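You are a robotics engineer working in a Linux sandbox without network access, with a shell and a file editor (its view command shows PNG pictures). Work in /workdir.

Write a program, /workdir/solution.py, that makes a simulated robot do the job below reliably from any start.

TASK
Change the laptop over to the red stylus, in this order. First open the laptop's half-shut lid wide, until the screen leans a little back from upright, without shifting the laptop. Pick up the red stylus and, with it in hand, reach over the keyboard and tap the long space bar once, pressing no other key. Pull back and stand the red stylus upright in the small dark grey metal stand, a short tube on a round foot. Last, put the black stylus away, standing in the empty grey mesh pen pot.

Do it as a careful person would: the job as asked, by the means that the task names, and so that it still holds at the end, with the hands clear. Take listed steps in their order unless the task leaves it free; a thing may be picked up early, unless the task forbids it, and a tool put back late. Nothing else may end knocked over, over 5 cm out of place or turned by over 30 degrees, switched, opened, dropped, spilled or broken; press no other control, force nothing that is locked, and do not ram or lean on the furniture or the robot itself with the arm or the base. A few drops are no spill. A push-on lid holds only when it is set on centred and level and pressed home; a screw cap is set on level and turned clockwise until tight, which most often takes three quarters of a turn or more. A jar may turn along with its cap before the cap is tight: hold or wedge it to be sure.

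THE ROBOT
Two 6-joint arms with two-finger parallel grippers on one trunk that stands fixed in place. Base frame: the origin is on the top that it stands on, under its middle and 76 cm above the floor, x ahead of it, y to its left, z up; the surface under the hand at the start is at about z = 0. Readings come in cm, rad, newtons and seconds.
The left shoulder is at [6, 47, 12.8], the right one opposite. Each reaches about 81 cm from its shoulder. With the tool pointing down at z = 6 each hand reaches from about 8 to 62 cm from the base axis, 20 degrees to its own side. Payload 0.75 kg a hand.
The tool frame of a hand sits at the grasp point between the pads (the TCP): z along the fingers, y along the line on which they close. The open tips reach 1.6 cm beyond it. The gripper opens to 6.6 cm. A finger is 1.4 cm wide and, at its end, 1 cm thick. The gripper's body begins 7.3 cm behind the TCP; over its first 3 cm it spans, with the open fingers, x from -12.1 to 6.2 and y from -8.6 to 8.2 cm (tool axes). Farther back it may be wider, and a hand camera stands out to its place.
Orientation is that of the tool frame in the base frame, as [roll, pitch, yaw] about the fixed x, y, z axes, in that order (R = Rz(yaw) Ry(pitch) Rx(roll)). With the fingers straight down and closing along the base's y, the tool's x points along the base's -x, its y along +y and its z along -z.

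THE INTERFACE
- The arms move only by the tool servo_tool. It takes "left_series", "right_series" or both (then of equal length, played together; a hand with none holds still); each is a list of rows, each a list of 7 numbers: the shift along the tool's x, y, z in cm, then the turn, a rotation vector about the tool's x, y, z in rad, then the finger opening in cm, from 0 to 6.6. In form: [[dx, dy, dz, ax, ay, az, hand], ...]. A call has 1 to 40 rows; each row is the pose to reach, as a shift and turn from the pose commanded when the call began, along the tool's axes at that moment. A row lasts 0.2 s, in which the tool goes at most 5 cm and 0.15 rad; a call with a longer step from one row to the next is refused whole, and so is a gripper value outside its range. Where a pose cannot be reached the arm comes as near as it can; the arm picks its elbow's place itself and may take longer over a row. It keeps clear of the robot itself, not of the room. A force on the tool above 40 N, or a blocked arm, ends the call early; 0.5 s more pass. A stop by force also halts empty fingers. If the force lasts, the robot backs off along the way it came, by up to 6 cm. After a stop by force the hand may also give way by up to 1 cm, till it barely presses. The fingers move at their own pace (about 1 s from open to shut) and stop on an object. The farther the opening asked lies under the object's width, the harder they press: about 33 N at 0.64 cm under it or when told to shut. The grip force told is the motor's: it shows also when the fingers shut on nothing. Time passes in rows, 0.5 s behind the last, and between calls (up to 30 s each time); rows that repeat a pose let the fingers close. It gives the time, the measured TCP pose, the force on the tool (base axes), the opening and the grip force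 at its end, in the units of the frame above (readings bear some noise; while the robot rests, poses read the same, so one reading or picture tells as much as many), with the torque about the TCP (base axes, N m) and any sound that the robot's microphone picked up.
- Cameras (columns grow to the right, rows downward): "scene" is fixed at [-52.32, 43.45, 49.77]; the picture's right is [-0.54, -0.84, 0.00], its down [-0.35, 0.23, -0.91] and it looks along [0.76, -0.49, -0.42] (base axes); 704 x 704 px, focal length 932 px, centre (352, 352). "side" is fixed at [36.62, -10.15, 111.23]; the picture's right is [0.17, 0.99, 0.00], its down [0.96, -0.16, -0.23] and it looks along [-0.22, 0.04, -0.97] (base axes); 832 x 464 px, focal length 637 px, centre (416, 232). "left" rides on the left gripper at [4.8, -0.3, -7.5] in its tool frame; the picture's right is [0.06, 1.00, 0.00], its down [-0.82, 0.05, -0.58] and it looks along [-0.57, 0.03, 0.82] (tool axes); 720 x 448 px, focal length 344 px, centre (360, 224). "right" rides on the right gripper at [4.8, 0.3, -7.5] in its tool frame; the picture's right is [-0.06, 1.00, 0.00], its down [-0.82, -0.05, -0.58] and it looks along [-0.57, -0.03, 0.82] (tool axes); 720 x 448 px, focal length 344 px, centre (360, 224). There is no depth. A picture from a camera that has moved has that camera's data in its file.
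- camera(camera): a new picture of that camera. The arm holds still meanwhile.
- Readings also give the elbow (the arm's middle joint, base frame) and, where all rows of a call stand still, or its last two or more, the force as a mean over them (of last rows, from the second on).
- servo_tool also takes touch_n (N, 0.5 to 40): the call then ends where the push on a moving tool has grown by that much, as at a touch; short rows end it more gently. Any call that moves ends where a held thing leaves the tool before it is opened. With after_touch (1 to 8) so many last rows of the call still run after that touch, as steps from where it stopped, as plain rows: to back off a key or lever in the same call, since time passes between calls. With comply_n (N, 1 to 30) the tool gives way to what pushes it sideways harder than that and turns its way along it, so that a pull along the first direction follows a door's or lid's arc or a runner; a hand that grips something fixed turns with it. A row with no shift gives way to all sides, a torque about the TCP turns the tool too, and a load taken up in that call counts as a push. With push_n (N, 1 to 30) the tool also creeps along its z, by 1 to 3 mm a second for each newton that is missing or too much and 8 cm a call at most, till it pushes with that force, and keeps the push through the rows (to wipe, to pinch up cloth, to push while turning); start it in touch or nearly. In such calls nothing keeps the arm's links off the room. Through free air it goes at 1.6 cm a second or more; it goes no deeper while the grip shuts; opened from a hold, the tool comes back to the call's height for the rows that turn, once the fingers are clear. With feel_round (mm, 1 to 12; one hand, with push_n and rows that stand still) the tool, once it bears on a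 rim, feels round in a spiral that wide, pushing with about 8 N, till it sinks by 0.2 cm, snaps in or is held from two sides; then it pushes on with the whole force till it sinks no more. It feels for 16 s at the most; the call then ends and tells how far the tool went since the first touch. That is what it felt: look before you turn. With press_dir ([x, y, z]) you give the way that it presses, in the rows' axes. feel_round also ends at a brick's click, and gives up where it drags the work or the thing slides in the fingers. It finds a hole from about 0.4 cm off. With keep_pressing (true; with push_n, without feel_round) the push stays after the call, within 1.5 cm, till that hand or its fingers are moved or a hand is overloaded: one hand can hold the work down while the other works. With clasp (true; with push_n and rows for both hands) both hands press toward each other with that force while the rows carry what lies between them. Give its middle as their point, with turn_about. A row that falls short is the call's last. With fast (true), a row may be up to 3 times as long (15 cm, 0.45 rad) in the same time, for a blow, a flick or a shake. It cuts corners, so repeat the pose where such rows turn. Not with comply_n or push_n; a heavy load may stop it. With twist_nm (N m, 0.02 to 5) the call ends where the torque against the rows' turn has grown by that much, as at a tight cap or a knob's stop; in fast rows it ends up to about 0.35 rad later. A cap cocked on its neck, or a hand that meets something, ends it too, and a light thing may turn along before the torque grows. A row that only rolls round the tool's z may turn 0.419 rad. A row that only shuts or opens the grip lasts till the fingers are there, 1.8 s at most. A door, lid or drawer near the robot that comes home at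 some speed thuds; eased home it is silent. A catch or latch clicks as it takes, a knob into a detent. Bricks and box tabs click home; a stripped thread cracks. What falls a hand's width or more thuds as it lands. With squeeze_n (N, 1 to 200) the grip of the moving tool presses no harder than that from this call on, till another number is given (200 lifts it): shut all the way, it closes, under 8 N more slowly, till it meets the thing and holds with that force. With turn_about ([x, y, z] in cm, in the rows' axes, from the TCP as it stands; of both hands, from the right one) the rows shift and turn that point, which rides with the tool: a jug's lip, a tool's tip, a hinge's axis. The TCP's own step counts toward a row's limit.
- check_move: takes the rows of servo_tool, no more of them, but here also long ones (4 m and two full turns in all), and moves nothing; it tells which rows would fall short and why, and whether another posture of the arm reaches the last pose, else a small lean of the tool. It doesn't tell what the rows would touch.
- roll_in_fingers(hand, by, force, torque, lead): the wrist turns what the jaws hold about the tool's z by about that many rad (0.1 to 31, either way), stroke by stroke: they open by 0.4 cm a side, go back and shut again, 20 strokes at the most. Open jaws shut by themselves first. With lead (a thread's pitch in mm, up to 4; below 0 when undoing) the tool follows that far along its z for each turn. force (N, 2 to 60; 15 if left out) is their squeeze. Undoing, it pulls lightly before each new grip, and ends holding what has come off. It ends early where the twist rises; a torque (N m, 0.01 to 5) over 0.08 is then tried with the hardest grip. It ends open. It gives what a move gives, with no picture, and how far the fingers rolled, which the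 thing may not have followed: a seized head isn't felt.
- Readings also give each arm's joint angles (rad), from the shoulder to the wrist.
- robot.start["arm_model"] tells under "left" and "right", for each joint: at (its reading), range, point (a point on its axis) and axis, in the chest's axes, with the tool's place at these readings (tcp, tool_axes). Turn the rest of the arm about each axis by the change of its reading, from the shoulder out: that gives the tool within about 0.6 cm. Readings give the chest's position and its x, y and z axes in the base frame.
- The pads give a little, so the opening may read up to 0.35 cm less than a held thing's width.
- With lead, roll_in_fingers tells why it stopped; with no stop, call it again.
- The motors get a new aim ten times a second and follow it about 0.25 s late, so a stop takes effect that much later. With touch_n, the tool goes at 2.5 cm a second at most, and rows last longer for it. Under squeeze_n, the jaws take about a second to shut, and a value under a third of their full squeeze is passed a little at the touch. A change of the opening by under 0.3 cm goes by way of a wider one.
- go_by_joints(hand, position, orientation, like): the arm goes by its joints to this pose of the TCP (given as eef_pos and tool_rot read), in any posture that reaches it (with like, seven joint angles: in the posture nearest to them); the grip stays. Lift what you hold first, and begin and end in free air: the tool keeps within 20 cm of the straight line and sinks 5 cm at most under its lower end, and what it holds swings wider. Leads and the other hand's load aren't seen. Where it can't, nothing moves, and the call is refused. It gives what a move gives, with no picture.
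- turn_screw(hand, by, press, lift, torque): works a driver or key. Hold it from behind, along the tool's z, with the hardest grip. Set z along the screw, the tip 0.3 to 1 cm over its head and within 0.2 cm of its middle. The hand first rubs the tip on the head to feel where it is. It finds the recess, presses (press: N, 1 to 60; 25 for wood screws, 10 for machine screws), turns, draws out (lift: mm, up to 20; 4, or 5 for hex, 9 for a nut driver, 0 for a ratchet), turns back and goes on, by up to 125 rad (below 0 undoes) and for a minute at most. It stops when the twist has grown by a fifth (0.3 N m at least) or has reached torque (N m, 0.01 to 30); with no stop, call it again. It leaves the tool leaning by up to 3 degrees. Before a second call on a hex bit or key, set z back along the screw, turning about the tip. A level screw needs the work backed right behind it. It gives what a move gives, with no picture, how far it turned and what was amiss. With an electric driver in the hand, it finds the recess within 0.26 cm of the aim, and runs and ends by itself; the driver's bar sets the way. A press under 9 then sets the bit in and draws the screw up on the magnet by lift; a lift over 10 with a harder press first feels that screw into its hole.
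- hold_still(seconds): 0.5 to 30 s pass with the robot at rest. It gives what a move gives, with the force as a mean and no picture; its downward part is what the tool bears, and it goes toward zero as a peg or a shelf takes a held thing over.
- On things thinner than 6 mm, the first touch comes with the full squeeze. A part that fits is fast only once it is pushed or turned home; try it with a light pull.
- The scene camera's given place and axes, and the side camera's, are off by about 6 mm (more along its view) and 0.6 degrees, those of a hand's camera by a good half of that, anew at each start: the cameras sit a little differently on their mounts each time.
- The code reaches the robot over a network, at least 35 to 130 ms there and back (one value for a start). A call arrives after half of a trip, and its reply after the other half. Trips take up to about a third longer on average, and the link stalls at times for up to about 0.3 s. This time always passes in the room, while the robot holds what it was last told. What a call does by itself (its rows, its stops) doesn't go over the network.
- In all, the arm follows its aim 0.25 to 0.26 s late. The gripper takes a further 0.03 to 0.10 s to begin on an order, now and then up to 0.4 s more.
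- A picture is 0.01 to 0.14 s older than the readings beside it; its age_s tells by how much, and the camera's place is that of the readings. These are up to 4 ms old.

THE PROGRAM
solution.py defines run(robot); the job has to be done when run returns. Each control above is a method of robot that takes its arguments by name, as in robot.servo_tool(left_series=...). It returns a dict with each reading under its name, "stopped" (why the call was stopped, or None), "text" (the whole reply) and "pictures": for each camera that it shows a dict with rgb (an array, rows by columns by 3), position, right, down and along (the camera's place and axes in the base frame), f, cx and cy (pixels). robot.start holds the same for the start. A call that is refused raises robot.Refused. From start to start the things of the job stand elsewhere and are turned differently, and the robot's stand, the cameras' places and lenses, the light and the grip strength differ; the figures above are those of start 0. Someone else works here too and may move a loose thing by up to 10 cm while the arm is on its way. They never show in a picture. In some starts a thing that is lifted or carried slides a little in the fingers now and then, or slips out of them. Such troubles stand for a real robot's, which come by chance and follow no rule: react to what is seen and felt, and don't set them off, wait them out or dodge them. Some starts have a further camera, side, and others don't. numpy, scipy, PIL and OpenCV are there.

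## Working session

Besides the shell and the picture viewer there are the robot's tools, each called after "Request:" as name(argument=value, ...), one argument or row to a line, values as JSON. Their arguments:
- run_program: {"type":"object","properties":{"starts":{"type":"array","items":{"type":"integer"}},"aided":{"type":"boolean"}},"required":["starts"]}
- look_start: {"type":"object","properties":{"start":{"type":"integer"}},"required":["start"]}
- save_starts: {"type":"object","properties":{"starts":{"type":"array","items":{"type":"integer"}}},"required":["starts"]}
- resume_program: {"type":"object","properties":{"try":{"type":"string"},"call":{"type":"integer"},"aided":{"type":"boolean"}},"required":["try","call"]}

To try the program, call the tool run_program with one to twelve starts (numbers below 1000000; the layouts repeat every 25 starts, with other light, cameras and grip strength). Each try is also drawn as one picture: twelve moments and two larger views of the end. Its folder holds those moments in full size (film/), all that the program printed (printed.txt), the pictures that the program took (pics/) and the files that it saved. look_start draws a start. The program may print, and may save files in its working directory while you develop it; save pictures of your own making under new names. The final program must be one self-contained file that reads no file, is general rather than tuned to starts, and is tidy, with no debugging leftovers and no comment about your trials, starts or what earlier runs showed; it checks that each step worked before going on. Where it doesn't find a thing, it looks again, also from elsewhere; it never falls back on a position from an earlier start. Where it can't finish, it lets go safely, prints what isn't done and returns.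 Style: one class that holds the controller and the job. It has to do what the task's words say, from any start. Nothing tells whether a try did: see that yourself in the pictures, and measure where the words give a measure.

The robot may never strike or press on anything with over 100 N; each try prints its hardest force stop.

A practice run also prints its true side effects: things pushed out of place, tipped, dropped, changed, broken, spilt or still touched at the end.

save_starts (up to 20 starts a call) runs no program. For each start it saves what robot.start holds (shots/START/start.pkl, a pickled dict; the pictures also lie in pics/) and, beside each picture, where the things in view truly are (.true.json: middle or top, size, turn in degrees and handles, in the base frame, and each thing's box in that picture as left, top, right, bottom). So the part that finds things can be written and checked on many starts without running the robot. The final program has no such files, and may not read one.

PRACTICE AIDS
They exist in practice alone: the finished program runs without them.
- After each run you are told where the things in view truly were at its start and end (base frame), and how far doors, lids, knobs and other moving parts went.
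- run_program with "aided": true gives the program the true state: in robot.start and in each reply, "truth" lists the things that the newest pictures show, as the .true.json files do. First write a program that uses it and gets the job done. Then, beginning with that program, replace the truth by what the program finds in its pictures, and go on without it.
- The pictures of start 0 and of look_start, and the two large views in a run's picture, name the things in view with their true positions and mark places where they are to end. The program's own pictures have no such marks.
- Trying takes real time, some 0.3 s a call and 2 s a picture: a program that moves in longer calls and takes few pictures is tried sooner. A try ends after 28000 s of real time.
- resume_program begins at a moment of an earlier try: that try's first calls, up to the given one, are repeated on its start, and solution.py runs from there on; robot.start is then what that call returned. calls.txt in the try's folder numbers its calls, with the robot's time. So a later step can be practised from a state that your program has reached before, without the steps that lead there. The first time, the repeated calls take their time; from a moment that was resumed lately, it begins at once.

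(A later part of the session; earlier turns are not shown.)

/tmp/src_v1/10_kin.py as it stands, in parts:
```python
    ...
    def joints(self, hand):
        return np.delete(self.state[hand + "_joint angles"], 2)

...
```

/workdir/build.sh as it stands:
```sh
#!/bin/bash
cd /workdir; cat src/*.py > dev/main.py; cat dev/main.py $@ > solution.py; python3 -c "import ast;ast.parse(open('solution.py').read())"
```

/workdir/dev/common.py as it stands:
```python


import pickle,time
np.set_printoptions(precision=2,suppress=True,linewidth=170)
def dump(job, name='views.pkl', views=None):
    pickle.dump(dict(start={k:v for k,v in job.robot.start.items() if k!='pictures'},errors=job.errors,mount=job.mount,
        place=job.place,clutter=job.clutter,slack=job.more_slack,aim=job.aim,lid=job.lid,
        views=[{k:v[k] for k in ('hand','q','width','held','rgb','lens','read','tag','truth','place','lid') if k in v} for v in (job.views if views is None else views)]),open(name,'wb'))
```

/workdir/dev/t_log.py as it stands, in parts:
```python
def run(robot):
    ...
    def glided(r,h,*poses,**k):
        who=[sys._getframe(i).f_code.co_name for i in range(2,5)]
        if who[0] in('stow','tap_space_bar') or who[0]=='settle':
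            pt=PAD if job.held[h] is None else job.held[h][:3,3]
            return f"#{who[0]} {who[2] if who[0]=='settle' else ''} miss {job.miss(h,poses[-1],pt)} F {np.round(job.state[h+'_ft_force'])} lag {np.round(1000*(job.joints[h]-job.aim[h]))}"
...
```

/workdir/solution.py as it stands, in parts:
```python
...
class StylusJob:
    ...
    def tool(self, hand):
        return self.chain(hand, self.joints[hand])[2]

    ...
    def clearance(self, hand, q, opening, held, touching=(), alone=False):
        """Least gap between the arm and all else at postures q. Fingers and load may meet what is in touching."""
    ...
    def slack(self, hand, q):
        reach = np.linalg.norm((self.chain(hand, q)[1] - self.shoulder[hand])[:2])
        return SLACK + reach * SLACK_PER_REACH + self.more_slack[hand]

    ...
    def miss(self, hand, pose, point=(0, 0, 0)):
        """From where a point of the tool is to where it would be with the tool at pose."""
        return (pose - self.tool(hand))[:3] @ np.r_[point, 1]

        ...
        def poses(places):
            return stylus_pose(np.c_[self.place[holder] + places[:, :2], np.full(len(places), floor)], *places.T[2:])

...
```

Request:
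run_program(
  starts=[1003,2108,3209,4310,5411,6512,7614,8716,9817,10919,12021,13122],
)

```text
start 1003: the program ran to its end; ended at 323 s after 256 calls; force stops 0; side effects: none; picture: runs/034_start1003/film.png
truly, at the start (base frame, cm): laptop lid middle [42.2, 5.2, 7.8], turned to 35.0 degrees (shut 0.0, open 105.0); stylus middle [18.9, -1.0, 0.5], turned -179.0 degrees; space bar middle [39.5, 7.3, 1.1], slid to -0.0 (shut 0.0, open 0.1); stylus stand top [5.9, -19.4, 0.8], turned -46.0 degrees; stylus middle [11.1, 16.4, 0.5], turned -168.0 degrees; pens top [42.7, -28.7, 0.4], turned 177.0 degrees; trackpad middle [33.5, 4.4, 0.8], slid to -0.0 (shut 0.0, open 0.1); left alt key middle [39.0, 13.0, 1.1], slid to -0.0 (shut 0.0, open 0.1); fn key middle [38.8, 14.9, 1.1], slid to -0.0 (shut 0.0, open 0.1); left ctrl key middle [38.6, 17.3, 1.1], slid to -0.0 (shut 0.0, open 0.1); right arrow key middle [40.3, -7.9, 1.1], slid to -0.0 (shut 0.0, open 0.1); down arrow key middle [40.2, -6.0, 1.1], slid to -0.0 (shut 0.0, open 0.1); letter z key middle [40.9, 13.7, 1.1], slid to -0.0 (shut 0.0, open 0.1); letter x key middle [41.0, 11.8, 1.1], slid to -0.0 (shut 0.0, open 0.1); left shift key middle [40.6, 16.8, 1.1], slid to -0.0 (shut 0.0, open 0.1); letter c key middle [41.2, 9.9, 1.1], slid to -0.0 (shut 0.0, open 0.1)
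truly, at the end (base frame, cm): laptop lid middle [54.2, 6.2, 11.7], turned to 104.0 degrees (shut 0.0, open 105.0); stylus middle [6.3, -19.3, 6.9], turned 71.0 degrees; space bar middle [39.5, 7.3, 1.1], slid to -0.0 (shut 0.0, open 0.1); stylus stand top [5.9, -19.4, 0.8], turned -46.0 degrees; stylus middle [43.6, -26.8, 6.3], turned 58.0 degrees; pens top [42.7, -28.7, 0.4], turned 177.0 degrees; mug middle [33.0, -51.0, 5.3], turned 115.0 degrees; coaster middle [33.7, -52.6, 0.3], turned -90.0 degrees; memory card middle [19.2, -41.5, 0.1], turned -20.0 degrees; teaspoon middle [35.0, -60.5, 0.7], turned -6.0 degrees; pen pot middle [42.7, -28.7, 4.9], turned 177.0 degrees; sticky notes middle [46.0, -57.0, 0.5], turned -76.0 degrees; computer mouse middle [12.5, -31.0, 1.9], turned 6.0 degrees; blue cap middle [55.5, 57.1, 1.8], turned 2.0 degrees; kitchen timer dial middle [38.0, -78.0, 4.8], turned to 0.0 degrees (shut 0.0, open 355.0); lid middle [53.0, -81.0, 21.0], turned -90.0 degrees
truly, parts that move: laptop lid turns from 0 (shut) to 105 (open) degrees: 35 at the start, 35 to 104 on the way, 104 at the end; space bar slides from 0 (shut) to 1 (open) mm: -0 at the start, -0 to -0 on the way, -0 at the end; trackpad slides from 0 (shut) to 1 (open) mm: -0 at the start, -0 to -0 on the way, -0 at the end; left alt key slides from 0 (shut) to 1 (open) mm: -0 at the start, -0 to -0 on the way, -0 at the end; fn key slides from 0 (shut) to 1 (open) mm: -0 at the start, -0 to -0 on the way, -0 at the end; left ctrl key slides from 0 (shut) to 1 (open) mm: -0 at the start, -0 to -0 on the way, -0 at the end; right arrow key slides from 0 (shut) to 1 (open) mm: -0 at the start, -0 to -0 on the way, -0 at the end; down arrow key slides from 0 (shut) to 1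 (open) mm: -0 at the start, -0 to -0 on the way, -0 at the end
All steps are done.

start 2108: the program ran to its end; ended at 413 s after 341 calls; force stops 0; side effects: none; picture: runs/034_start2108/film.png
truly, at the start (base frame, cm): laptop lid middle [42.2, 10.2, 7.8], turned to 35.0 degrees (shut 0.0, open 105.0); stylus middle [11.8, -0.8, 0.5], turned 140.0 degrees; space bar middle [39.5, 12.3, 1.1], slid to -0.0 (shut 0.0, open 0.1); stylus stand top [2.7, -11.7, 0.8], turned 113.0 degrees; stylus middle [19.2, 26.4, 0.5], turned 22.0 degrees; pens top [28.9, -14.2, 0.4], turned -81.0 degrees; mug middle [33.0, -46.0, 5.3], turned 115.0 degrees; coaster middle [33.8, -47.6, 0.3], turned -90.0 degrees; left ctrl key middle [38.6, 22.3, 1.1], slid to -0.0 (shut 0.0, open 0.1); fn key middle [38.8, 19.9, 1.1], slid to -0.0 (shut 0.0, open 0.1); left alt key middle [39.0, 18.0, 1.1], slid to -0.0 (shut 0.0, open 0.1); teaspoon middle [35.0, -55.5, 0.7], turned -6.0 degrees; left shift key middle [40.6, 21.8, 1.1], slid to -0.0 (shut 0.0, open 0.1); letter z key middle [40.9, 18.7, 1.1], slid to -0.0 (shut 0.0, open 0.1); letter x key middle [41.0, 16.8, 1.1], slid to -0.0 (shut 0.0, open 0.1); caps lock key middle [42.5, 22.4, 1.2], slid to -0.0 (shut 0.0, open 0.1)
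truly, at the end (base frame, cm): laptop lid middle [54.2, 11.2, 11.7], turned to 103.8 degrees (shut 0.0, open 105.0); stylus middle [2.5, -11.9, 6.9], turned 177.0 degrees; space bar middle [39.5, 12.3, 1.1], slid to -0.0 (shut 0.0, open 0.1); stylus stand top [2.7, -11.7, 0.8], turned 113.0 degrees; stylus middle [27.5, -12.9, 6.2], turned 114.0 degrees; pens top [28.9, -14.2, 0.4], turned -81.0 degrees; mug middle [33.0, -46.0, 5.3], turned 115.0 degrees; coaster middle [33.8, -47.6, 0.3], turned -90.0 degrees; charging plug middle [30.0, 52.6, 0.4], turned -180.0 degrees; teaspoon middle [35.0, -55.5, 0.7], turned -6.0 degrees; charging cord middle [22.3, 58.4, 0.2]; memory card middle [19.2, -36.5, 0.1], turned -20.0 degrees; sticky notes middle [46.0, -52.0, 0.5], turned -76.0 degrees; lid middle [53.0, -76.0, 21.0], turned -90.0 degrees; kitchen timer dial middle [38.0, -73.0, 4.8], turned to 0.0 degrees (shut 0.0, open 355.0); tumbler middle [52.0, -64.0, 4.6], turned -90.0 degrees
truly, parts that move: laptop lid turns from 0 (shut) to 105 (open) degrees: 35 at the start, 35 to 103.8 on the way, 103.8 at the end; space bar slides from 0 (shut) to 1 (open) mm: -0 at the start, -0 to -0 on the way, -0 at the end; left ctrl key slides from 0 (shut) to 1 (open) mm: -0 at the start, -0 to -0 on the way, -0 at the end; fn key slides from 0 (shut) to 1 (open) mm: -0 at the start, -0 to -0 on the way, -0 at the end; left alt key slides from 0 (shut) to 1 (open) mm: -0 at the start, -0 to -0 on the way, -0 at the end; left shift key slides from 0 (shut) to 1 (open) mm: -0 at the start, -0 to -0 on the way, -0 at the end; letter z key slides from 0 (shut) to 1 (open) mm: -0 at the start, -0 to -0 on the way, -0 at the end; letter x key slides from 0 (shut) to 1 (open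) mm: -0 at the start, -0 to -0 on the way, -0 at the end
Trying to put the black stylus in the pen pot: the black stylus didn't go into the pen pot.
All steps are done.

start 3209: the program ran to its end; ended at 336 s after 305 calls; force stops 0; side effects: none; picture: runs/034_start3209/film.png
truly, at the start (base frame, cm): laptop lid middle [42.2, 15.2, 7.8], turned to 35.0 degrees (shut 0.0, open 105.0); stylus middle [12.0, 9.5, 0.5], turned 64.0 degrees; space bar middle [39.5, 17.3, 1.1], slid to -0.0 (shut 0.0, open 0.1); stylus stand top [9.4, -10.2, 0.8], turned -141.0 degrees; stylus middle [16.8, 38.5, 0.5], turned 21.0 degrees; pens top [34.6, -13.6, 0.4], turned -74.0 degrees; mug middle [33.0, -41.0, 5.3], turned 115.0 degrees; coaster middle [33.8, -42.6, 0.3], turned -90.0 degrees; teaspoon middle [35.0, -50.5, 0.7], turned -6.0 degrees; left ctrl key middle [38.6, 27.3, 1.1], slid to -0.0 (shut 0.0, open 0.1); left alt key middle [39.0, 23.0, 1.1], slid to -0.0 (shut 0.0, open 0.1); lid middle [53.0, -71.0, 21.0], turned -90.0 degrees; kitchen timer dial middle [38.0, -68.0, 4.8], turned to 0.0 degrees (shut 0.0, open 355.0); sticky notes middle [46.0, -47.0, 0.5], turned -76.0 degrees; trackpad middle [33.5, 14.4, 0.8], slid to -0.0 (shut 0.0, open 0.1); memory card middle [19.2, -31.5, 0.1], turned -20.0 degrees
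truly, at the end (base frame, cm): laptop lid middle [54.3, 16.3, 11.6], turned to 104.6 degrees (shut 0.0, open 105.0); stylus middle [9.2, -10.3, 6.9], turned -178.0 degrees; space bar middle [39.5, 17.3, 1.1], slid to -0.0 (shut 0.0, open 0.1); stylus stand top [9.4, -10.2, 0.8], turned -141.0 degrees; stylus middle [35.5, -16.0, 6.4], turned -71.0 degrees; pens top [34.6, -13.6, 0.4], turned -74.0 degrees; mug middle [33.0, -41.0, 5.3], turned 115.0 degrees; coaster middle [33.8, -42.6, 0.3], turned -90.0 degrees; teaspoon middle [35.0, -50.5, 0.7], turned -6.0 degrees; charging plug middle [30.0, 57.6, 0.4], turned -180.0 degrees; lid middle [53.0, -71.0, 21.0], turned -90.0 degrees; kitchen timer dial middle [38.0, -68.0, 4.8], turned to 0.0 degrees (shut 0.0, open 355.0); sticky notes middle [46.0, -47.0, 0.5], turned -76.0 degrees; charging cord middle [22.3, 63.4, 0.2]; memory card middle [19.2, -31.5, 0.1], turned -20.0 degrees; left ctrl key middle [38.6, 27.3, 1.1], slid to -0.0 (shut 0.0, open 0.1)
truly, parts that move: laptop lid turns from 0 (shut) to 105 (open) degrees: 35 at the start, 35 to 104.6 on the way, 104.6 at the end; space bar slides from 0 (shut) to 1 (open) mm: -0 at the start, -0 to -0 on the way, -0 at the end; left ctrl key slides from 0 (shut) to 1 (open) mm: -0 at the start, -0 to -0 on the way, -0 at the end; left alt key slides from 0 (shut) to 1 (open) mm: -0 at the start, -0 to -0 on the way, -0 at the end; kitchen timer dial turns from 0 (shut) to 355 (open) degrees: 0 at the start, 0 to 0 on the way, 0 at the end; trackpad slides from 0 (shut) to 1 (open) mm: -0 at the start, -0 to -0 on the way, -0 at the end; right alt key slides from 0 (shut) to 1 (open) mm: -0 at the start, -0 to -0 on the way, -0 at the end; fn key slides from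 0 (shut) to 1 (open) mm: -0 at the start, -0 to -0 on the way, -0 at the end
Trying to put the black stylus in the pen pot: the black stylus didn't go into the pen pot.
All steps are done.

start 4310: the program ran to its end; ended at 319 s after 254 calls; force stops 0; side effects: none; picture: runs/034_start4310/film.png
truly, at the start (base frame, cm): laptop lid middle [42.2, 5.2, 7.8], turned to 35.0 degrees (shut 0.0, open 105.0); stylus middle [20.3, 2.8, 0.5], turned 39.0 degrees; space bar middle [39.5, 7.3, 1.1], slid to -0.0 (shut 0.0, open 0.1); stylus stand top [21.7, -13.4, 0.8], turned 180.0 degrees; stylus middle [11.6, 24.7, 0.5], turned 139.0 degrees; pens top [46.6, -25.5, 0.4], turned -64.0 degrees; stylus stand middle [21.7, -13.4, 2.5], turned 180.0 degrees; trackpad middle [33.5, 4.4, 0.8], slid to -0.0 (shut 0.0, open 0.1); left ctrl key middle [38.6, 17.3, 1.1], slid to -0.0 (shut 0.0, open 0.1); left shift key middle [40.6, 16.8, 1.1], slid to -0.0 (shut 0.0, open 0.1); right ctrl key middle [40.3, -2.2, 1.1], slid to -0.0 (shut 0.0, open 0.1); caps lock key middle [42.5, 17.4, 1.2], slid to -0.0 (shut 0.0, open 0.1); right shift key middle [42.6, -6.5, 1.1], slid to -0.0 (shut 0.0, open 0.1); slash key middle [42.4, -3.4, 1.1], slid to -0.0 (shut 0.0, open 0.1); menu key middle [40.1, -0.3, 1.1], slid to -0.0 (shut 0.0, open 0.1); laptop middle [40.0, 5.0, 0.7], turned -85.0 degrees
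truly, at the end (base frame, cm): laptop lid middle [54.2, 6.2, 11.7], turned to 104.0 degrees (shut 0.0, open 105.0); stylus middle [22.2, -13.6, 6.9], turned -42.0 degrees; space bar middle [39.5, 7.3, 1.1], slid to -0.0 (shut 0.0, open 0.1); stylus stand top [21.7, -13.4, 0.8], turned 180.0 degrees; stylus middle [46.5, -23.4, 6.2], turned 108.0 degrees; pens top [46.6, -25.5, 0.4], turned -64.0 degrees; mug middle [33.0, -51.0, 5.3], turned 115.0 degrees; coaster middle [33.7, -52.6, 0.3], turned -90.0 degrees; charging cord middle [22.3, 53.4, 0.2]; teaspoon middle [35.0, -60.5, 0.7], turned -6.0 degrees; sticky notes middle [46.0, -57.0, 0.5], turned -76.0 degrees; computer mouse middle [12.5, -31.0, 1.9], turned 6.0 degrees; pen pot middle [46.6, -25.5, 4.9], turned -64.0 degrees; blue cap middle [55.5, 57.1, 1.8], turned 2.0 degrees; eraser middle [42.0, 71.0, 0.6], turned -65.0 degrees; kitchen timer dial middle [38.0, -78.0, 4.8], turned to 0.0 degrees (shut 0.0, open 355.0)
truly, parts that move: laptop lid turns from 0 (shut) to 105 (open) degrees: 35 at the start, 35 to 104 on the way, 104 at the end; space bar slides from 0 (shut) to 1 (open) mm: -0 at the start, -0 to -0 on the way, -0 at the end; trackpad slides from 0 (shut) to 1 (open) mm: -0 at the start, -0 to -0 on the way, -0 at the end; left ctrl key slides from 0 (shut) to 1 (open) mm: -0 at the start, -0 to -0 on the way, -0 at the end; left shift key slides from 0 (shut) to 1 (open) mm: -0 at the start, -0 to -0 on the way, -0 at the end; right ctrl key slides from 0 (shut) to 1 (open) mm: -0 at the start, -0 to -0 on the way, -0 at the end; caps lock key slides from 0 (shut) to 1 (open) mm: -0 at the start, -0 to -0 on the way, -0 at the end; right shift key slides from 0 (shut) to 1 (open)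 mm: -0 at the start, -0 to -0 on the way, -0 at the end
All steps are done.

start 5411: the program ran to its end; ended at 352 s after 288 calls; force stops 0; side effects: none; picture: runs/034_start5411/film.png
truly, at the start (base frame, cm): laptop lid middle [47.2, 10.2, 7.8], turned to 35.0 degrees (shut 0.0, open 105.0); stylus middle [12.8, -2.0, 0.5], turned -121.0 degrees; space bar middle [44.5, 12.3, 1.1], slid to -0.0 (shut 0.0, open 0.1); stylus stand top [28.9, -21.7, 0.8], turned -21.0 degrees; stylus middle [12.8, 14.6, 0.5], turned 142.0 degrees; pens top [46.8, -21.6, 0.4], turned -55.0 degrees; stylus stand middle [28.9, -21.7, 2.5], turned -21.0 degrees; trackpad middle [38.5, 9.4, 0.8], slid to -0.0 (shut 0.0, open 0.1); fn key middle [43.8, 19.9, 1.1], slid to -0.0 (shut 0.0, open 0.1); left alt key middle [44.0, 18.0, 1.1], slid to -0.0 (shut 0.0, open 0.1); left ctrl key middle [43.6, 22.3, 1.1], slid to -0.0 (shut 0.0, open 0.1); letter z key middle [45.9, 18.7, 1.1], slid to -0.0 (shut 0.0, open 0.1); letter x key middle [46.0, 16.8, 1.1], slid to -0.0 (shut 0.0, open 0.1); left shift key middle [45.6, 21.8, 1.1], slid to -0.0 (shut 0.0, open 0.1); letter c key middle [46.2, 14.9, 1.1], slid to -0.0 (shut 0.0, open 0.1); letter v key middle [46.4, 13.0, 1.1], slid to -0.0 (shut 0.0, open 0.1)
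truly, at the end (base frame, cm): laptop lid middle [59.1, 11.2, 11.7], turned to 103.6 degrees (shut 0.0, open 105.0); stylus middle [29.3, -21.4, 6.9], turned 29.0 degrees; space bar middle [44.5, 12.3, 1.1], slid to -0.0 (shut 0.0, open 0.1); stylus stand top [28.8, -21.6, 0.8], turned -22.0 degrees; stylus middle [48.5, -20.5, 6.3], turned 48.0 degrees; pens top [46.8, -21.6, 0.4], turned -55.0 degrees; mug middle [38.0, -46.0, 5.3], turned 115.0 degrees; charging plug middle [35.0, 52.6, 0.4], turned 180.0 degrees; coaster middle [38.7, -47.6, 0.3], turned -90.0 degrees; charging cord middle [27.3, 58.4, 0.2]; memory card middle [24.2, -36.5, 0.1], turned -20.0 degrees; teaspoon middle [40.0, -55.5, 0.7], turned -6.0 degrees; sticky notes middle [51.0, -52.0, 0.5], turned -76.0 degrees; computer mouse middle [17.5, -26.0, 1.9], turned 6.0 degrees; stylus stand middle [28.8, -21.6, 2.5], turned -22.0 degrees; notebook middle [23.0, -70.0, 0.7], turned -98.0 degrees
truly, parts that move: laptop lid turns from 0 (shut) to 105 (open) degrees: 35 at the start, 35 to 103.6 on the way, 103.6 at the end; space bar slides from 0 (shut) to 1 (open) mm: -0 at the start, -0 to -0 on the way, -0 at the end; trackpad slides from 0 (shut) to 1 (open) mm: -0 at the start, -0 to -0 on the way, -0 at the end; fn key slides from 0 (shut) to 1 (open) mm: -0 at the start, -0 to -0 on the way, -0 at the end; left alt key slides from 0 (shut) to 1 (open) mm: -0 at the start, -0 to -0 on the way, -0 at the end; left ctrl key slides from 0 (shut) to 1 (open) mm: -0 at the start, -0 to -0 on the way, -0 at the end; letter z key slides from 0 (shut) to 1 (open) mm: -0 at the start, -0 to -0 on the way, -0 at the end; letter x key slides from 0 (shut) to 1 (open) mm: -0 at the start, -0 to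 -0 on the way, -0 at the end
All steps are done.

start 6512: the program ran to its end; ended at 320 s after 252 calls; force stops 0; side effects: none; picture: runs/034_start6512/film.png
truly, at the start (base frame, cm): laptop lid middle [37.2, 10.2, 7.8], turned to 35.0 degrees (shut 0.0, open 105.0); stylus middle [14.4, -3.4, 0.5], turned 30.0 degrees; space bar middle [34.5, 12.3, 1.1], slid to -0.0 (shut 0.0, open 0.1); stylus stand top [21.7, -11.5, 0.8], turned -16.0 degrees; stylus middle [4.3, 27.6, 0.5], turned 94.0 degrees; pens top [21.2, -29.0, 0.4], turned 122.0 degrees; mug middle [28.0, -46.0, 5.3], turned 115.0 degrees; coaster middle [28.8, -47.6, 0.3], turned -90.0 degrees; fn key middle [33.8, 19.9, 1.1], slid to -0.0 (shut 0.0, open 0.1); left ctrl key middle [33.6, 22.3, 1.1], slid to -0.0 (shut 0.0, open 0.1); left alt key middle [34.0, 18.0, 1.1], slid to -0.0 (shut 0.0, open 0.1); left shift key middle [35.6, 21.8, 1.1], slid to -0.0 (shut 0.0, open 0.1); letter z key middle [35.9, 18.7, 1.1], slid to -0.0 (shut 0.0, open 0.1); letter x key middle [36.0, 16.8, 1.1], slid to -0.0 (shut 0.0, open 0.1); caps lock key middle [37.5, 22.4, 1.2], slid to -0.0 (shut 0.0, open 0.1); letter a key middle [37.7, 19.8, 1.2], slid to -0.0 (shut 0.0, open 0.1)
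truly, at the end (base frame, cm): laptop lid middle [49.1, 11.2, 11.7], turned to 103.5 degrees (shut 0.0, open 105.0); stylus middle [22.1, -11.6, 6.9], turned -12.0 degrees; space bar middle [34.5, 12.3, 1.1], slid to -0.0 (shut 0.0, open 0.1); stylus stand top [21.7, -11.5, 0.8], turned -16.0 degrees; stylus middle [21.9, -27.5, 6.1], turned 67.0 degrees; pens top [21.2, -29.0, 0.4], turned 122.0 degrees; mug middle [28.0, -46.0, 5.3], turned 115.0 degrees; coaster middle [28.8, -47.6, 0.3], turned -90.0 degrees; teaspoon middle [30.0, -55.5, 0.7], turned -6.0 degrees; sticky notes middle [41.0, -52.0, 0.5], turned -76.0 degrees; pen pot middle [21.2, -29.0, 4.9], turned 122.0 degrees; lid middle [48.0, -76.0, 21.0], turned -90.0 degrees; charging cord middle [17.3, 58.4, 0.2]; memory card middle [14.2, -36.5, 0.1], turned -20.0 degrees; tumbler middle [47.0, -64.0, 4.6], turned -90.0 degrees; kitchen timer dial middle [33.0, -73.0, 4.8], turned to 0.0 degrees (shut 0.0, open 355.0)
truly, parts that move: laptop lid turns from 0 (shut) to 105 (open) degrees: 35 at the start, 35 to 103.5 on the way, 103.5 at the end; space bar slides from 0 (shut) to 1 (open) mm: -0 at the start, -0 to -0 on the way, -0 at the end; fn key slides from 0 (shut) to 1 (open) mm: -0 at the start, -0 to -0 on the way, -0 at the end; left ctrl key slides from 0 (shut) to 1 (open) mm: -0 at the start, -0 to -0 on the way, -0 at the end; left alt key slides from 0 (shut) to 1 (open) mm: -0 at the start, -0 to -0 on the way, -0 at the end; left shift key slides from 0 (shut) to 1 (open) mm: -0 at the start, -0 to -0 on the way, -0 at the end; letter z key slides from 0 (shut) to 1 (open) mm: -0 at the start, -0 to -0 on the way, -0 at the end; letter x key slides from 0 (shut) to 1 (open) mm: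 -0 at the start, -0 to -0 on the way, -0 at the end
All steps are done.

start 7614: the program ran to its end; ended at 316 s after 252 calls; force stops 0; side effects: none; picture: runs/034_start7614/film.png
truly, at the start (base frame, cm): laptop lid middle [42.2, 10.2, 7.8], turned to 35.0 degrees (shut 0.0, open 105.0); stylus middle [20.3, -1.6, 0.5], turned 135.0 degrees; space bar middle [39.5, 12.3, 1.1], slid to -0.0 (shut 0.0, open 0.1); stylus stand top [2.8, -13.5, 0.8], turned 85.0 degrees; stylus middle [16.0, 25.3, 0.5], turned -114.0 degrees; pens top [44.8, -27.1, 0.4], turned -126.0 degrees; mug middle [33.0, -46.0, 5.3], turned 115.0 degrees; coaster middle [33.8, -47.6, 0.3], turned -90.0 degrees; trackpad middle [33.5, 9.4, 0.8], slid to -0.0 (shut 0.0, open 0.1); teaspoon middle [35.0, -55.5, 0.7], turned -6.0 degrees; right alt key middle [40.0, 6.6, 1.1], slid to -0.0 (shut 0.0, open 0.1); letter b key middle [41.5, 11.1, 1.1], slid to -0.0 (shut 0.0, open 0.1); menu key middle [40.1, 4.8, 1.1], slid to -0.0 (shut 0.0, open 0.1); laptop middle [40.0, 10.0, 0.7], turned -85.0 degrees; letter m key middle [41.9, 7.3, 1.1], slid to -0.0 (shut 0.0, open 0.1); right ctrl key middle [40.3, 2.9, 1.1], slid to -0.0 (shut 0.0, open 0.1)
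truly, at the end (base frame, cm): laptop lid middle [54.1, 11.2, 11.7], turned to 103.5 degrees (shut 0.0, open 105.0); stylus middle [2.9, -14.0, 6.9], turned -95.0 degrees; space bar middle [39.5, 12.3, 1.1], slid to -0.0 (shut 0.0, open 0.1); stylus stand top [2.8, -13.5, 0.8], turned 85.0 degrees; stylus middle [44.0, -25.1, 6.4], turned 100.0 degrees; pens top [44.8, -27.1, 0.4], turned -126.0 degrees; mug middle [33.0, -46.0, 5.3], turned 115.0 degrees; coaster middle [33.8, -47.6, 0.3], turned -90.0 degrees; charging plug middle [30.0, 52.6, 0.4], turned -180.0 degrees; teaspoon middle [35.0, -55.5, 0.7], turned -6.0 degrees; charging cord middle [22.3, 58.4, 0.2]; memory card middle [19.2, -36.5, 0.1], turned -20.0 degrees; sticky notes middle [46.0, -52.0, 0.5], turned -76.0 degrees; pen pot middle [44.8, -27.1, 4.9], turned -126.0 degrees; lid middle [53.0, -76.0, 21.0], turned -90.0 degrees; kitchen timer dial middle [38.0, -73.0, 4.8], turned to 0.0 degrees (shut 0.0, open 355.0)
truly, parts that move: laptop lid turns from 0 (shut) to 105 (open) degrees: 35 at the start, 35 to 103.5 on the way, 103.5 at the end; space bar slides from 0 (shut) to 1 (open) mm: -0 at the start, -0 to -0 on the way, -0 at the end; trackpad slides from 0 (shut) to 1 (open) mm: -0 at the start, -0 to -0 on the way, -0 at the end; right alt key slides from 0 (shut) to 1 (open) mm: -0 at the start, -0 to -0 on the way, -0 at the end; letter b key slides from 0 (shut) to 1 (open) mm: -0 at the start, -0 to -0 on the way, -0 at the end; menu key slides from 0 (shut) to 1 (open) mm: -0 at the start, -0 to -0 on the way, -0 at the end; letter m key slides from 0 (shut) to 1 (open) mm: -0 at the start, -0 to -0 on the way, -0 at the end; right ctrl key slides from 0 (shut) to 1 (open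) mm: -0 at the start, -0 to -0 on the way, -0 at the end
All steps are done.

start 8716: the program ran to its end; ended at 308 s after 252 calls; force stops 0; side effects: none; picture: runs/034_start8716/film.png
truly, at the start (base frame, cm): laptop lid middle [42.2, 15.2, 7.8], turned to 35.0 degrees (shut 0.0, open 105.0); stylus middle [19.0, 10.6, 0.5], turned -159.0 degrees; space bar middle [39.5, 17.3, 1.1], slid to -0.0 (shut 0.0, open 0.1); stylus stand top [22.7, -13.2, 0.8], turned -153.0 degrees; stylus middle [14.6, 26.1, 0.5], turned -171.0 degrees; pens top [37.8, -18.4, 0.4], turned -44.0 degrees; mug middle [33.0, -41.0, 5.3], turned 115.0 degrees; coaster middle [33.8, -42.6, 0.3], turned -90.0 degrees; trackpad middle [33.5, 14.4, 0.8], slid to -0.0 (shut 0.0, open 0.1); teaspoon middle [35.0, -50.5, 0.7], turned -6.0 degrees; left alt key middle [39.0, 23.0, 1.1], slid to -0.0 (shut 0.0, open 0.1); fn key middle [38.8, 24.9, 1.1], slid to -0.0 (shut 0.0, open 0.1); left ctrl key middle [38.6, 27.3, 1.1], slid to -0.0 (shut 0.0, open 0.1); letter x key middle [41.0, 21.8, 1.1], slid to -0.0 (shut 0.0, open 0.1); letter z key middle [40.9, 23.7, 1.1], slid to -0.0 (shut 0.0, open 0.1); letter c key middle [41.2, 19.9, 1.1], slid to -0.0 (shut 0.0, open 0.1)
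truly, at the end (base frame, cm): laptop lid middle [54.1, 16.2, 11.7], turned to 103.6 degrees (shut 0.0, open 105.0); stylus middle [22.8, -12.9, 6.9], turned 109.0 degrees; space bar middle [39.5, 17.3, 1.1], slid to -0.0 (shut 0.0, open 0.1); stylus stand top [22.6, -13.1, 0.8], turned -153.0 degrees; stylus middle [37.0, -17.0, 6.2], turned 108.0 degrees; pens top [37.8, -18.4, 0.4], turned -44.0 degrees; mug middle [33.0, -41.0, 5.3], turned 115.0 degrees; coaster middle [33.8, -42.6, 0.3], turned -90.0 degrees; teaspoon middle [35.0, -50.5, 0.7], turned -6.0 degrees; charging plug middle [30.0, 57.6, 0.4], turned -180.0 degrees; lid middle [53.0, -71.0, 21.0], turned -90.0 degrees; sticky notes middle [46.0, -47.0, 0.5], turned -76.0 degrees; kitchen timer dial middle [38.0, -68.0, 4.8], turned to 0.0 degrees (shut 0.0, open 355.0); memory card middle [19.2, -31.5, 0.1], turned -20.0 degrees; charging cord middle [22.3, 63.4, 0.2]; kitchen timer middle [38.0, -68.0, 1.7], turned -100.0 degrees
truly, parts that move: laptop lid turns from 0 (shut) to 105 (open) degrees: 35 at the start, 35 to 103.6 on the way, 103.6 at the end; space bar slides from 0 (shut) to 1 (open) mm: -0 at the start, -0 to -0 on the way, -0 at the end; trackpad slides from 0 (shut) to 1 (open) mm: -0 at the start, -0 to -0 on the way, -0 at the end; left alt key slides from 0 (shut) to 1 (open) mm: -0 at the start, -0 to -0 on the way, -0 at the end; fn key slides from 0 (shut) to 1 (open) mm: -0 at the start, -0 to -0 on the way, -0 at the end; left ctrl key slides from 0 (shut) to 1 (open) mm: -0 at the start, -0 to -0 on the way, -0 at the end; letter x key slides from 0 (shut) to 1 (open) mm: -0 at the start, -0 to -0 on the way, -0 at the end; letter z key slides from 0 (shut) to 1 (open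) mm: -0 at the start, -0 to -0 on the way, -0 at the end
All steps are done.

start 9817: the program ran to its end; ended at 326 s after 255 calls; force stops 0; side effects: none; picture: runs/034_start9817/film.png
truly, at the start (base frame, cm): laptop lid middle [52.2, 10.2, 7.8], turned to 35.0 degrees (shut 0.0, open 105.0); stylus middle [18.4, 1.1, 0.5], turned 33.0 degrees; space bar middle [49.5, 12.3, 1.1], slid to -0.0 (shut 0.0, open 0.1); stylus stand top [29.1, -8.0, 0.8], turned -50.0 degrees; stylus middle [20.0, 20.6, 0.5], turned 72.0 degrees; pens top [49.3, -25.2, 0.4], turned -34.0 degrees; mug middle [43.0, -46.0, 5.3], turned 115.0 degrees; memory card middle [29.2, -36.5, 0.1], turned -20.0 degrees; coaster middle [43.8, -47.6, 0.3], turned -90.0 degrees; trackpad middle [43.5, 9.4, 0.8], slid to -0.0 (shut 0.0, open 0.1); fn key middle [48.8, 19.9, 1.1], slid to -0.0 (shut 0.0, open 0.1); left ctrl key middle [48.6, 22.3, 1.1], slid to -0.0 (shut 0.0, open 0.1); left alt key middle [49.0, 18.0, 1.1], slid to -0.0 (shut 0.0, open 0.1); teaspoon middle [45.0, -55.5, 0.7], turned -6.0 degrees; left shift key middle [50.6, 21.8, 1.1], slid to -0.0 (shut 0.0, open 0.1); letter z key middle [50.9, 18.7, 1.1], slid to -0.0 (shut 0.0, open 0.1)
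truly, at the end (base frame, cm): laptop lid middle [64.3, 11.3, 11.6], turned to 104.5 degrees (shut 0.0, open 105.0); stylus middle [29.4, -7.8, 6.9], turned 68.0 degrees; space bar middle [49.5, 12.3, 1.1], slid to -0.0 (shut 0.0, open 0.1); stylus stand top [29.2, -8.0, 0.8], turned -51.0 degrees; stylus middle [50.9, -24.4, 6.3], turned 39.0 degrees; pens top [49.4, -25.1, 0.4], turned -34.0 degrees; mug middle [43.0, -46.0, 5.3], turned 115.0 degrees; memory card middle [29.2, -36.5, 0.1], turned -20.0 degrees; charging plug middle [40.0, 52.6, 0.4], turned -180.0 degrees; charging cord middle [32.3, 58.4, 0.2]; coaster middle [43.8, -47.6, 0.3], turned -90.0 degrees; teaspoon middle [45.0, -55.5, 0.7], turned -6.0 degrees; computer mouse middle [22.5, -26.0, 1.9], turned 6.0 degrees; notebook middle [28.0, -70.0, 0.7], turned -98.0 degrees; power bank middle [26.5, 72.0, 1.2], turned -90.0 degrees; pen pot middle [49.4, -25.1, 4.9], turned -34.0 degrees
truly, parts that move: laptop lid turns from 0 (shut) to 105 (open) degrees: 35 at the start, 35 to 104.5 on the way, 104.5 at the end; space bar slides from 0 (shut) to 1 (open) mm: -0 at the start, -0 to -0 on the way, -0 at the end; trackpad slides from 0 (shut) to 1 (open) mm: -0 at the start, -0 to -0 on the way, -0 at the end; fn key slides from 0 (shut) to 1 (open) mm: -0 at the start, -0 to -0 on the way, -0 at the end; left ctrl key slides from 0 (shut) to 1 (open) mm: -0 at the start, -0 to -0 on the way, -0 at the end; left alt key slides from 0 (shut) to 1 (open) mm: -0 at the start, -0 to -0 on the way, -0 at the end; left shift key slides from 0 (shut) to 1 (open) mm: -0 at the start, -0 to -0 on the way, -0 at the end; letter z key slides from 0 (shut) to 1 (open) mm: -0 at the start, -0 to -0 on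 the way, -0 at the end
All steps are done.

start 10919: the program ran to its end; ended at 314 s after 255 calls; force stops 0; side effects: none; picture: runs/034_start10919/film.png
truly, at the start (base frame, cm): laptop lid middle [47.2, 5.2, 7.8], turned to 35.0 degrees (shut 0.0, open 105.0); stylus middle [28.2, 0.2, 0.5], turned 98.0 degrees; space bar middle [44.5, 7.3, 1.1], slid to -0.0 (shut 0.0, open 0.1); stylus stand top [15.8, -4.5, 0.8], turned -52.0 degrees; stylus middle [24.0, 19.3, 0.5], turned 68.0 degrees; pens top [32.1, -23.7, 0.4], turned -6.0 degrees; mug middle [38.0, -51.0, 5.3], turned 115.0 degrees; memory card middle [24.2, -41.5, 0.1], turned -20.0 degrees; coaster middle [38.8, -52.6, 0.3], turned -90.0 degrees; trackpad middle [38.5, 4.4, 0.8], slid to -0.0 (shut 0.0, open 0.1); left alt key middle [44.0, 13.0, 1.1], slid to -0.0 (shut 0.0, open 0.1); fn key middle [43.8, 14.9, 1.1], slid to -0.0 (shut 0.0, open 0.1); stylus stand middle [15.8, -4.5, 2.5], turned -52.0 degrees; computer mouse middle [17.5, -31.0, 1.9], turned 6.0 degrees; left ctrl key middle [43.6, 17.3, 1.1], slid to -0.0 (shut 0.0, open 0.1); teaspoon middle [40.0, -60.5, 0.7], turned -6.0 degrees
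truly, at the end (base frame, cm): laptop lid middle [59.1, 6.2, 11.7], turned to 103.6 degrees (shut 0.0, open 105.0); stylus middle [16.0, -4.5, 6.9], turned 53.0 degrees; space bar middle [44.5, 7.3, 1.1], slid to -0.0 (shut 0.0, open 0.1); stylus stand top [15.8, -4.5, 0.8], turned -52.0 degrees; stylus middle [34.0, -24.3, 6.3], turned -13.0 degrees; pens top [32.2, -23.7, 0.4], turned -6.0 degrees; mug middle [38.0, -51.0, 5.3], turned 115.0 degrees; charging plug middle [35.0, 47.6, 0.4], turned -180.0 degrees; memory card middle [24.2, -41.5, 0.1], turned -20.0 degrees; charging cord middle [27.3, 53.4, 0.2]; coaster middle [38.8, -52.6, 0.3], turned -90.0 degrees; computer mouse middle [17.5, -31.0, 1.9], turned 6.0 degrees; teaspoon middle [40.0, -60.5, 0.7], turned -6.0 degrees; pen pot middle [32.2, -23.7, 4.9], turned -6.0 degrees; power bank middle [21.5, 67.0, 1.2], turned -90.0 degrees; sticky notes middle [51.0, -57.0, 0.5], turned -76.0 degrees
truly, parts that move: laptop lid turns from 0 (shut) to 105 (open) degrees: 35 at the start, 35 to 103.6 on the way, 103.6 at the end; space bar slides from 0 (shut) to 1 (open) mm: -0 at the start, -0 to -0 on the way, -0 at the end; trackpad slides from 0 (shut) to 1 (open) mm: -0 at the start, -0 to -0 on the way, -0 at the end; left alt key slides from 0 (shut) to 1 (open) mm: -0 at the start, -0 to -0 on the way, -0 at the end; fn key slides from 0 (shut) to 1 (open) mm: -0 at the start, -0 to -0 on the way, -0 at the end; left ctrl key slides from 0 (shut) to 1 (open) mm: -0 at the start, -0 to -0 on the way, -0 at the end; left shift key slides from 0 (shut) to 1 (open) mm: -0 at the start, -0 to -0 on the way, -0 at the end; letter z key slides from 0 (shut) to 1 (open) mm: -0 at the start, -0 to -0 on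 the way, -0 at the end
All steps are done.

start 12021: the program ran to its end; ended at 323 s after 259 calls; force stops 0; side effects: none; picture: runs/034_start12021/film.png
truly, at the start (base frame, cm): laptop lid middle [47.2, 5.2, 7.8], turned to 35.0 degrees (shut 0.0, open 105.0); stylus middle [15.3, 0.1, 0.5], turned -7.0 degrees; space bar middle [44.5, 7.3, 1.1], slid to -0.0 (shut 0.0, open 0.1); stylus stand top [26.8, -16.0, 0.8], turned 6.0 degrees; stylus middle [16.5, 26.3, 0.5], turned 83.0 degrees; pens top [49.6, -33.1, 0.4], turned -110.0 degrees; stylus stand middle [26.8, -16.0, 2.5], turned 6.0 degrees; trackpad middle [38.5, 4.4, 0.8], slid to -0.0 (shut 0.0, open 0.1); left alt key middle [44.0, 13.0, 1.1], slid to -0.0 (shut 0.0, open 0.1); fn key middle [43.8, 14.9, 1.1], slid to -0.0 (shut 0.0, open 0.1); left ctrl key middle [43.6, 17.3, 1.1], slid to -0.0 (shut 0.0, open 0.1); letter z key middle [45.9, 13.7, 1.1], slid to -0.0 (shut 0.0, open 0.1); letter x key middle [46.0, 11.8, 1.1], slid to -0.0 (shut 0.0, open 0.1); left shift key middle [45.6, 16.8, 1.1], slid to -0.0 (shut 0.0, open 0.1); right arrow key middle [45.3, -7.9, 1.1], slid to -0.0 (shut 0.0, open 0.1); letter c key middle [46.2, 9.9, 1.1], slid to -0.0 (shut 0.0, open 0.1)
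truly, at the end (base frame, cm): laptop lid middle [59.1, 6.2, 11.7], turned to 103.5 degrees (shut 0.0, open 105.0); stylus middle [26.6, -15.9, 6.9], turned -145.0 degrees; space bar middle [44.5, 7.3, 1.1], slid to -0.0 (shut 0.0, open 0.1); stylus stand top [26.8, -16.0, 0.8], turned 6.0 degrees; stylus middle [50.7, -34.3, 6.2], turned -45.0 degrees; pens top [49.6, -33.1, 0.4], turned -110.0 degrees; mug middle [38.0, -51.0, 5.3], turned 115.0 degrees; charging plug middle [35.0, 47.6, 0.4], turned 180.0 degrees; charging cord middle [27.3, 53.4, 0.2]; memory card middle [24.2, -41.5, 0.1], turned -20.0 degrees; coaster middle [38.7, -52.6, 0.3], turned -90.0 degrees; computer mouse middle [17.5, -31.0, 1.9], turned 6.0 degrees; teaspoon middle [40.0, -60.5, 0.7], turned -6.0 degrees; pen pot middle [49.6, -33.1, 4.9], turned -110.0 degrees; power bank middle [21.5, 67.0, 1.2], turned -90.0 degrees; sticky notes middle [51.0, -57.0, 0.5], turned -76.0 degrees
truly, parts that move: laptop lid turns from 0 (shut) to 105 (open) degrees: 35 at the start, 35 to 103.5 on the way, 103.5 at the end; space bar slides from 0 (shut) to 1 (open) mm: -0 at the start, -0 to -0 on the way, -0 at the end; trackpad slides from 0 (shut) to 1 (open) mm: -0 at the start, -0 to -0 on the way, -0 at the end; left alt key slides from 0 (shut) to 1 (open) mm: -0 at the start, -0 to -0 on the way, -0 at the end; fn key slides from 0 (shut) to 1 (open) mm: -0 at the start, -0 to -0 on the way, -0 at the end; left ctrl key slides from 0 (shut) to 1 (open) mm: -0 at the start, -0 to -0 on the way, -0 at the end; letter z key slides from 0 (shut) to 1 (open) mm: -0 at the start, -0 to -0 on the way, -0 at the end; letter x key slides from 0 (shut) to 1 (open) mm: -0 at the start, -0 to -0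 on the way, -0 at the end
All steps are done.

start 13122: the program ran to its end; ended at 325 s after 252 calls; force stops 0; side effects: none; picture: runs/034_start13122/film.png
truly, at the start (base frame, cm): laptop lid middle [42.2, 10.2, 7.8], turned to 35.0 degrees (shut 0.0, open 105.0); stylus middle [13.4, 7.8, 0.5], turned 65.0 degrees; space bar middle [39.5, 12.3, 1.1], slid to -0.0 (shut 0.0, open 0.1); stylus stand top [14.7, -8.0, 0.8], turned 119.0 degrees; stylus middle [12.8, 32.8, 0.5], turned 146.0 degrees; pens top [28.2, -28.7, 0.4], turned 88.0 degrees; mug middle [33.0, -46.0, 5.3], turned 115.0 degrees; coaster middle [33.8, -47.6, 0.3], turned -90.0 degrees; left ctrl key middle [38.6, 22.3, 1.1], slid to -0.0 (shut 0.0, open 0.1); fn key middle [38.8, 19.9, 1.1], slid to -0.0 (shut 0.0, open 0.1); pen pot middle [28.2, -28.7, 4.9], turned 88.0 degrees; teaspoon middle [35.0, -55.5, 0.7], turned -6.0 degrees; left alt key middle [39.0, 18.0, 1.1], slid to -0.0 (shut 0.0, open 0.1); left shift key middle [40.6, 21.8, 1.1], slid to -0.0 (shut 0.0, open 0.1); letter z key middle [40.9, 18.7, 1.1], slid to -0.0 (shut 0.0, open 0.1); letter x key middle [41.0, 16.8, 1.1], slid to -0.0 (shut 0.0, open 0.1)
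truly, at the end (base frame, cm): laptop lid middle [54.2, 11.2, 11.6], turned to 104.2 degrees (shut 0.0, open 105.0); stylus middle [15.1, -8.0, 6.9], turned 32.0 degrees; space bar middle [39.5, 12.3, 1.1], slid to -0.0 (shut 0.0, open 0.1); stylus stand top [14.7, -8.0, 0.8], turned 119.0 degrees; stylus middle [27.1, -27.0, 6.2], turned 120.0 degrees; pens top [28.2, -28.7, 0.4], turned 88.0 degrees; mug middle [33.0, -46.0, 5.3], turned 115.0 degrees; coaster middle [33.8, -47.6, 0.3], turned -90.0 degrees; charging plug middle [30.0, 52.6, 0.4], turned -180.0 degrees; pen pot middle [28.2, -28.7, 4.9], turned 88.0 degrees; teaspoon middle [35.0, -55.5, 0.7], turned -6.0 degrees; charging cord middle [22.3, 58.4, 0.2]; memory card middle [19.2, -36.5, 0.1], turned -20.0 degrees; sticky notes middle [46.0, -52.0, 0.5], turned -76.0 degrees; lid middle [53.0, -76.0, 21.0], turned -90.0 degrees; kitchen timer dial middle [38.0, -73.0, 4.8], turned to 0.0 degrees (shut 0.0, open 355.0)
truly, parts that move: laptop lid turns from 0 (shut) to 105 (open) degrees: 35 at the start, 35 to 104.2 on the way, 104.2 at the end; space bar slides from 0 (shut) to 1 (open) mm: -0 at the start, -0 to -0 on the way, -0 at the end; left ctrl key slides from 0 (shut) to 1 (open) mm: -0 at the start, -0 to -0 on the way, -0 at the end; fn key slides from 0 (shut) to 1 (open) mm: -0 at the start, -0 to -0 on the way, -0 at the end; left alt key slides from 0 (shut) to 1 (open) mm: -0 at the start, -0 to -0 on the way, -0 at the end; left shift key slides from 0 (shut) to 1 (open) mm: -0 at the start, -0 to -0 on the way, -0 at the end; letter z key slides from 0 (shut) to 1 (open) mm: -0 at the start, -0 to -0 on the way, -0 at the end; letter x key slides from 0 (shut) to 1 (open) mm: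 -0 at the start, -0 to -0 on the way, -0 at the end
All steps are done.
```

```bash
cd /workdir && cp solution.py dev/final_034.py && python3 - <<'E'
p='dev/t_log.py';s=open(p).read()
s=s.replace("""        if who[0] in('stow','tap_space_bar') or who[0]=='settle':""","""        if 'lower' in who[:2]:
            q=job.joints[h]
            return f"#lower {r} z {(job.tool(h)@job.held[h])[2,3]:.2f} miss {job.miss(h,poses[-1],job.held[h][:3,3])} lag {np.round(1000*(q-job.aim[h]))} band {np.round(1000*job.slack(h,q)[:,[1,2,4]].T).tolist()} gap {job.clearance(h,q,.8,job.held[h],('table','stand')):.1f}"
        if who[0] in('stow','tap_space_bar') or who[0]=='settle':""")
open(p,'w').write(s)
E
./build.sh dev/common.py dev/t_log.py
```

```text
(no output)
```

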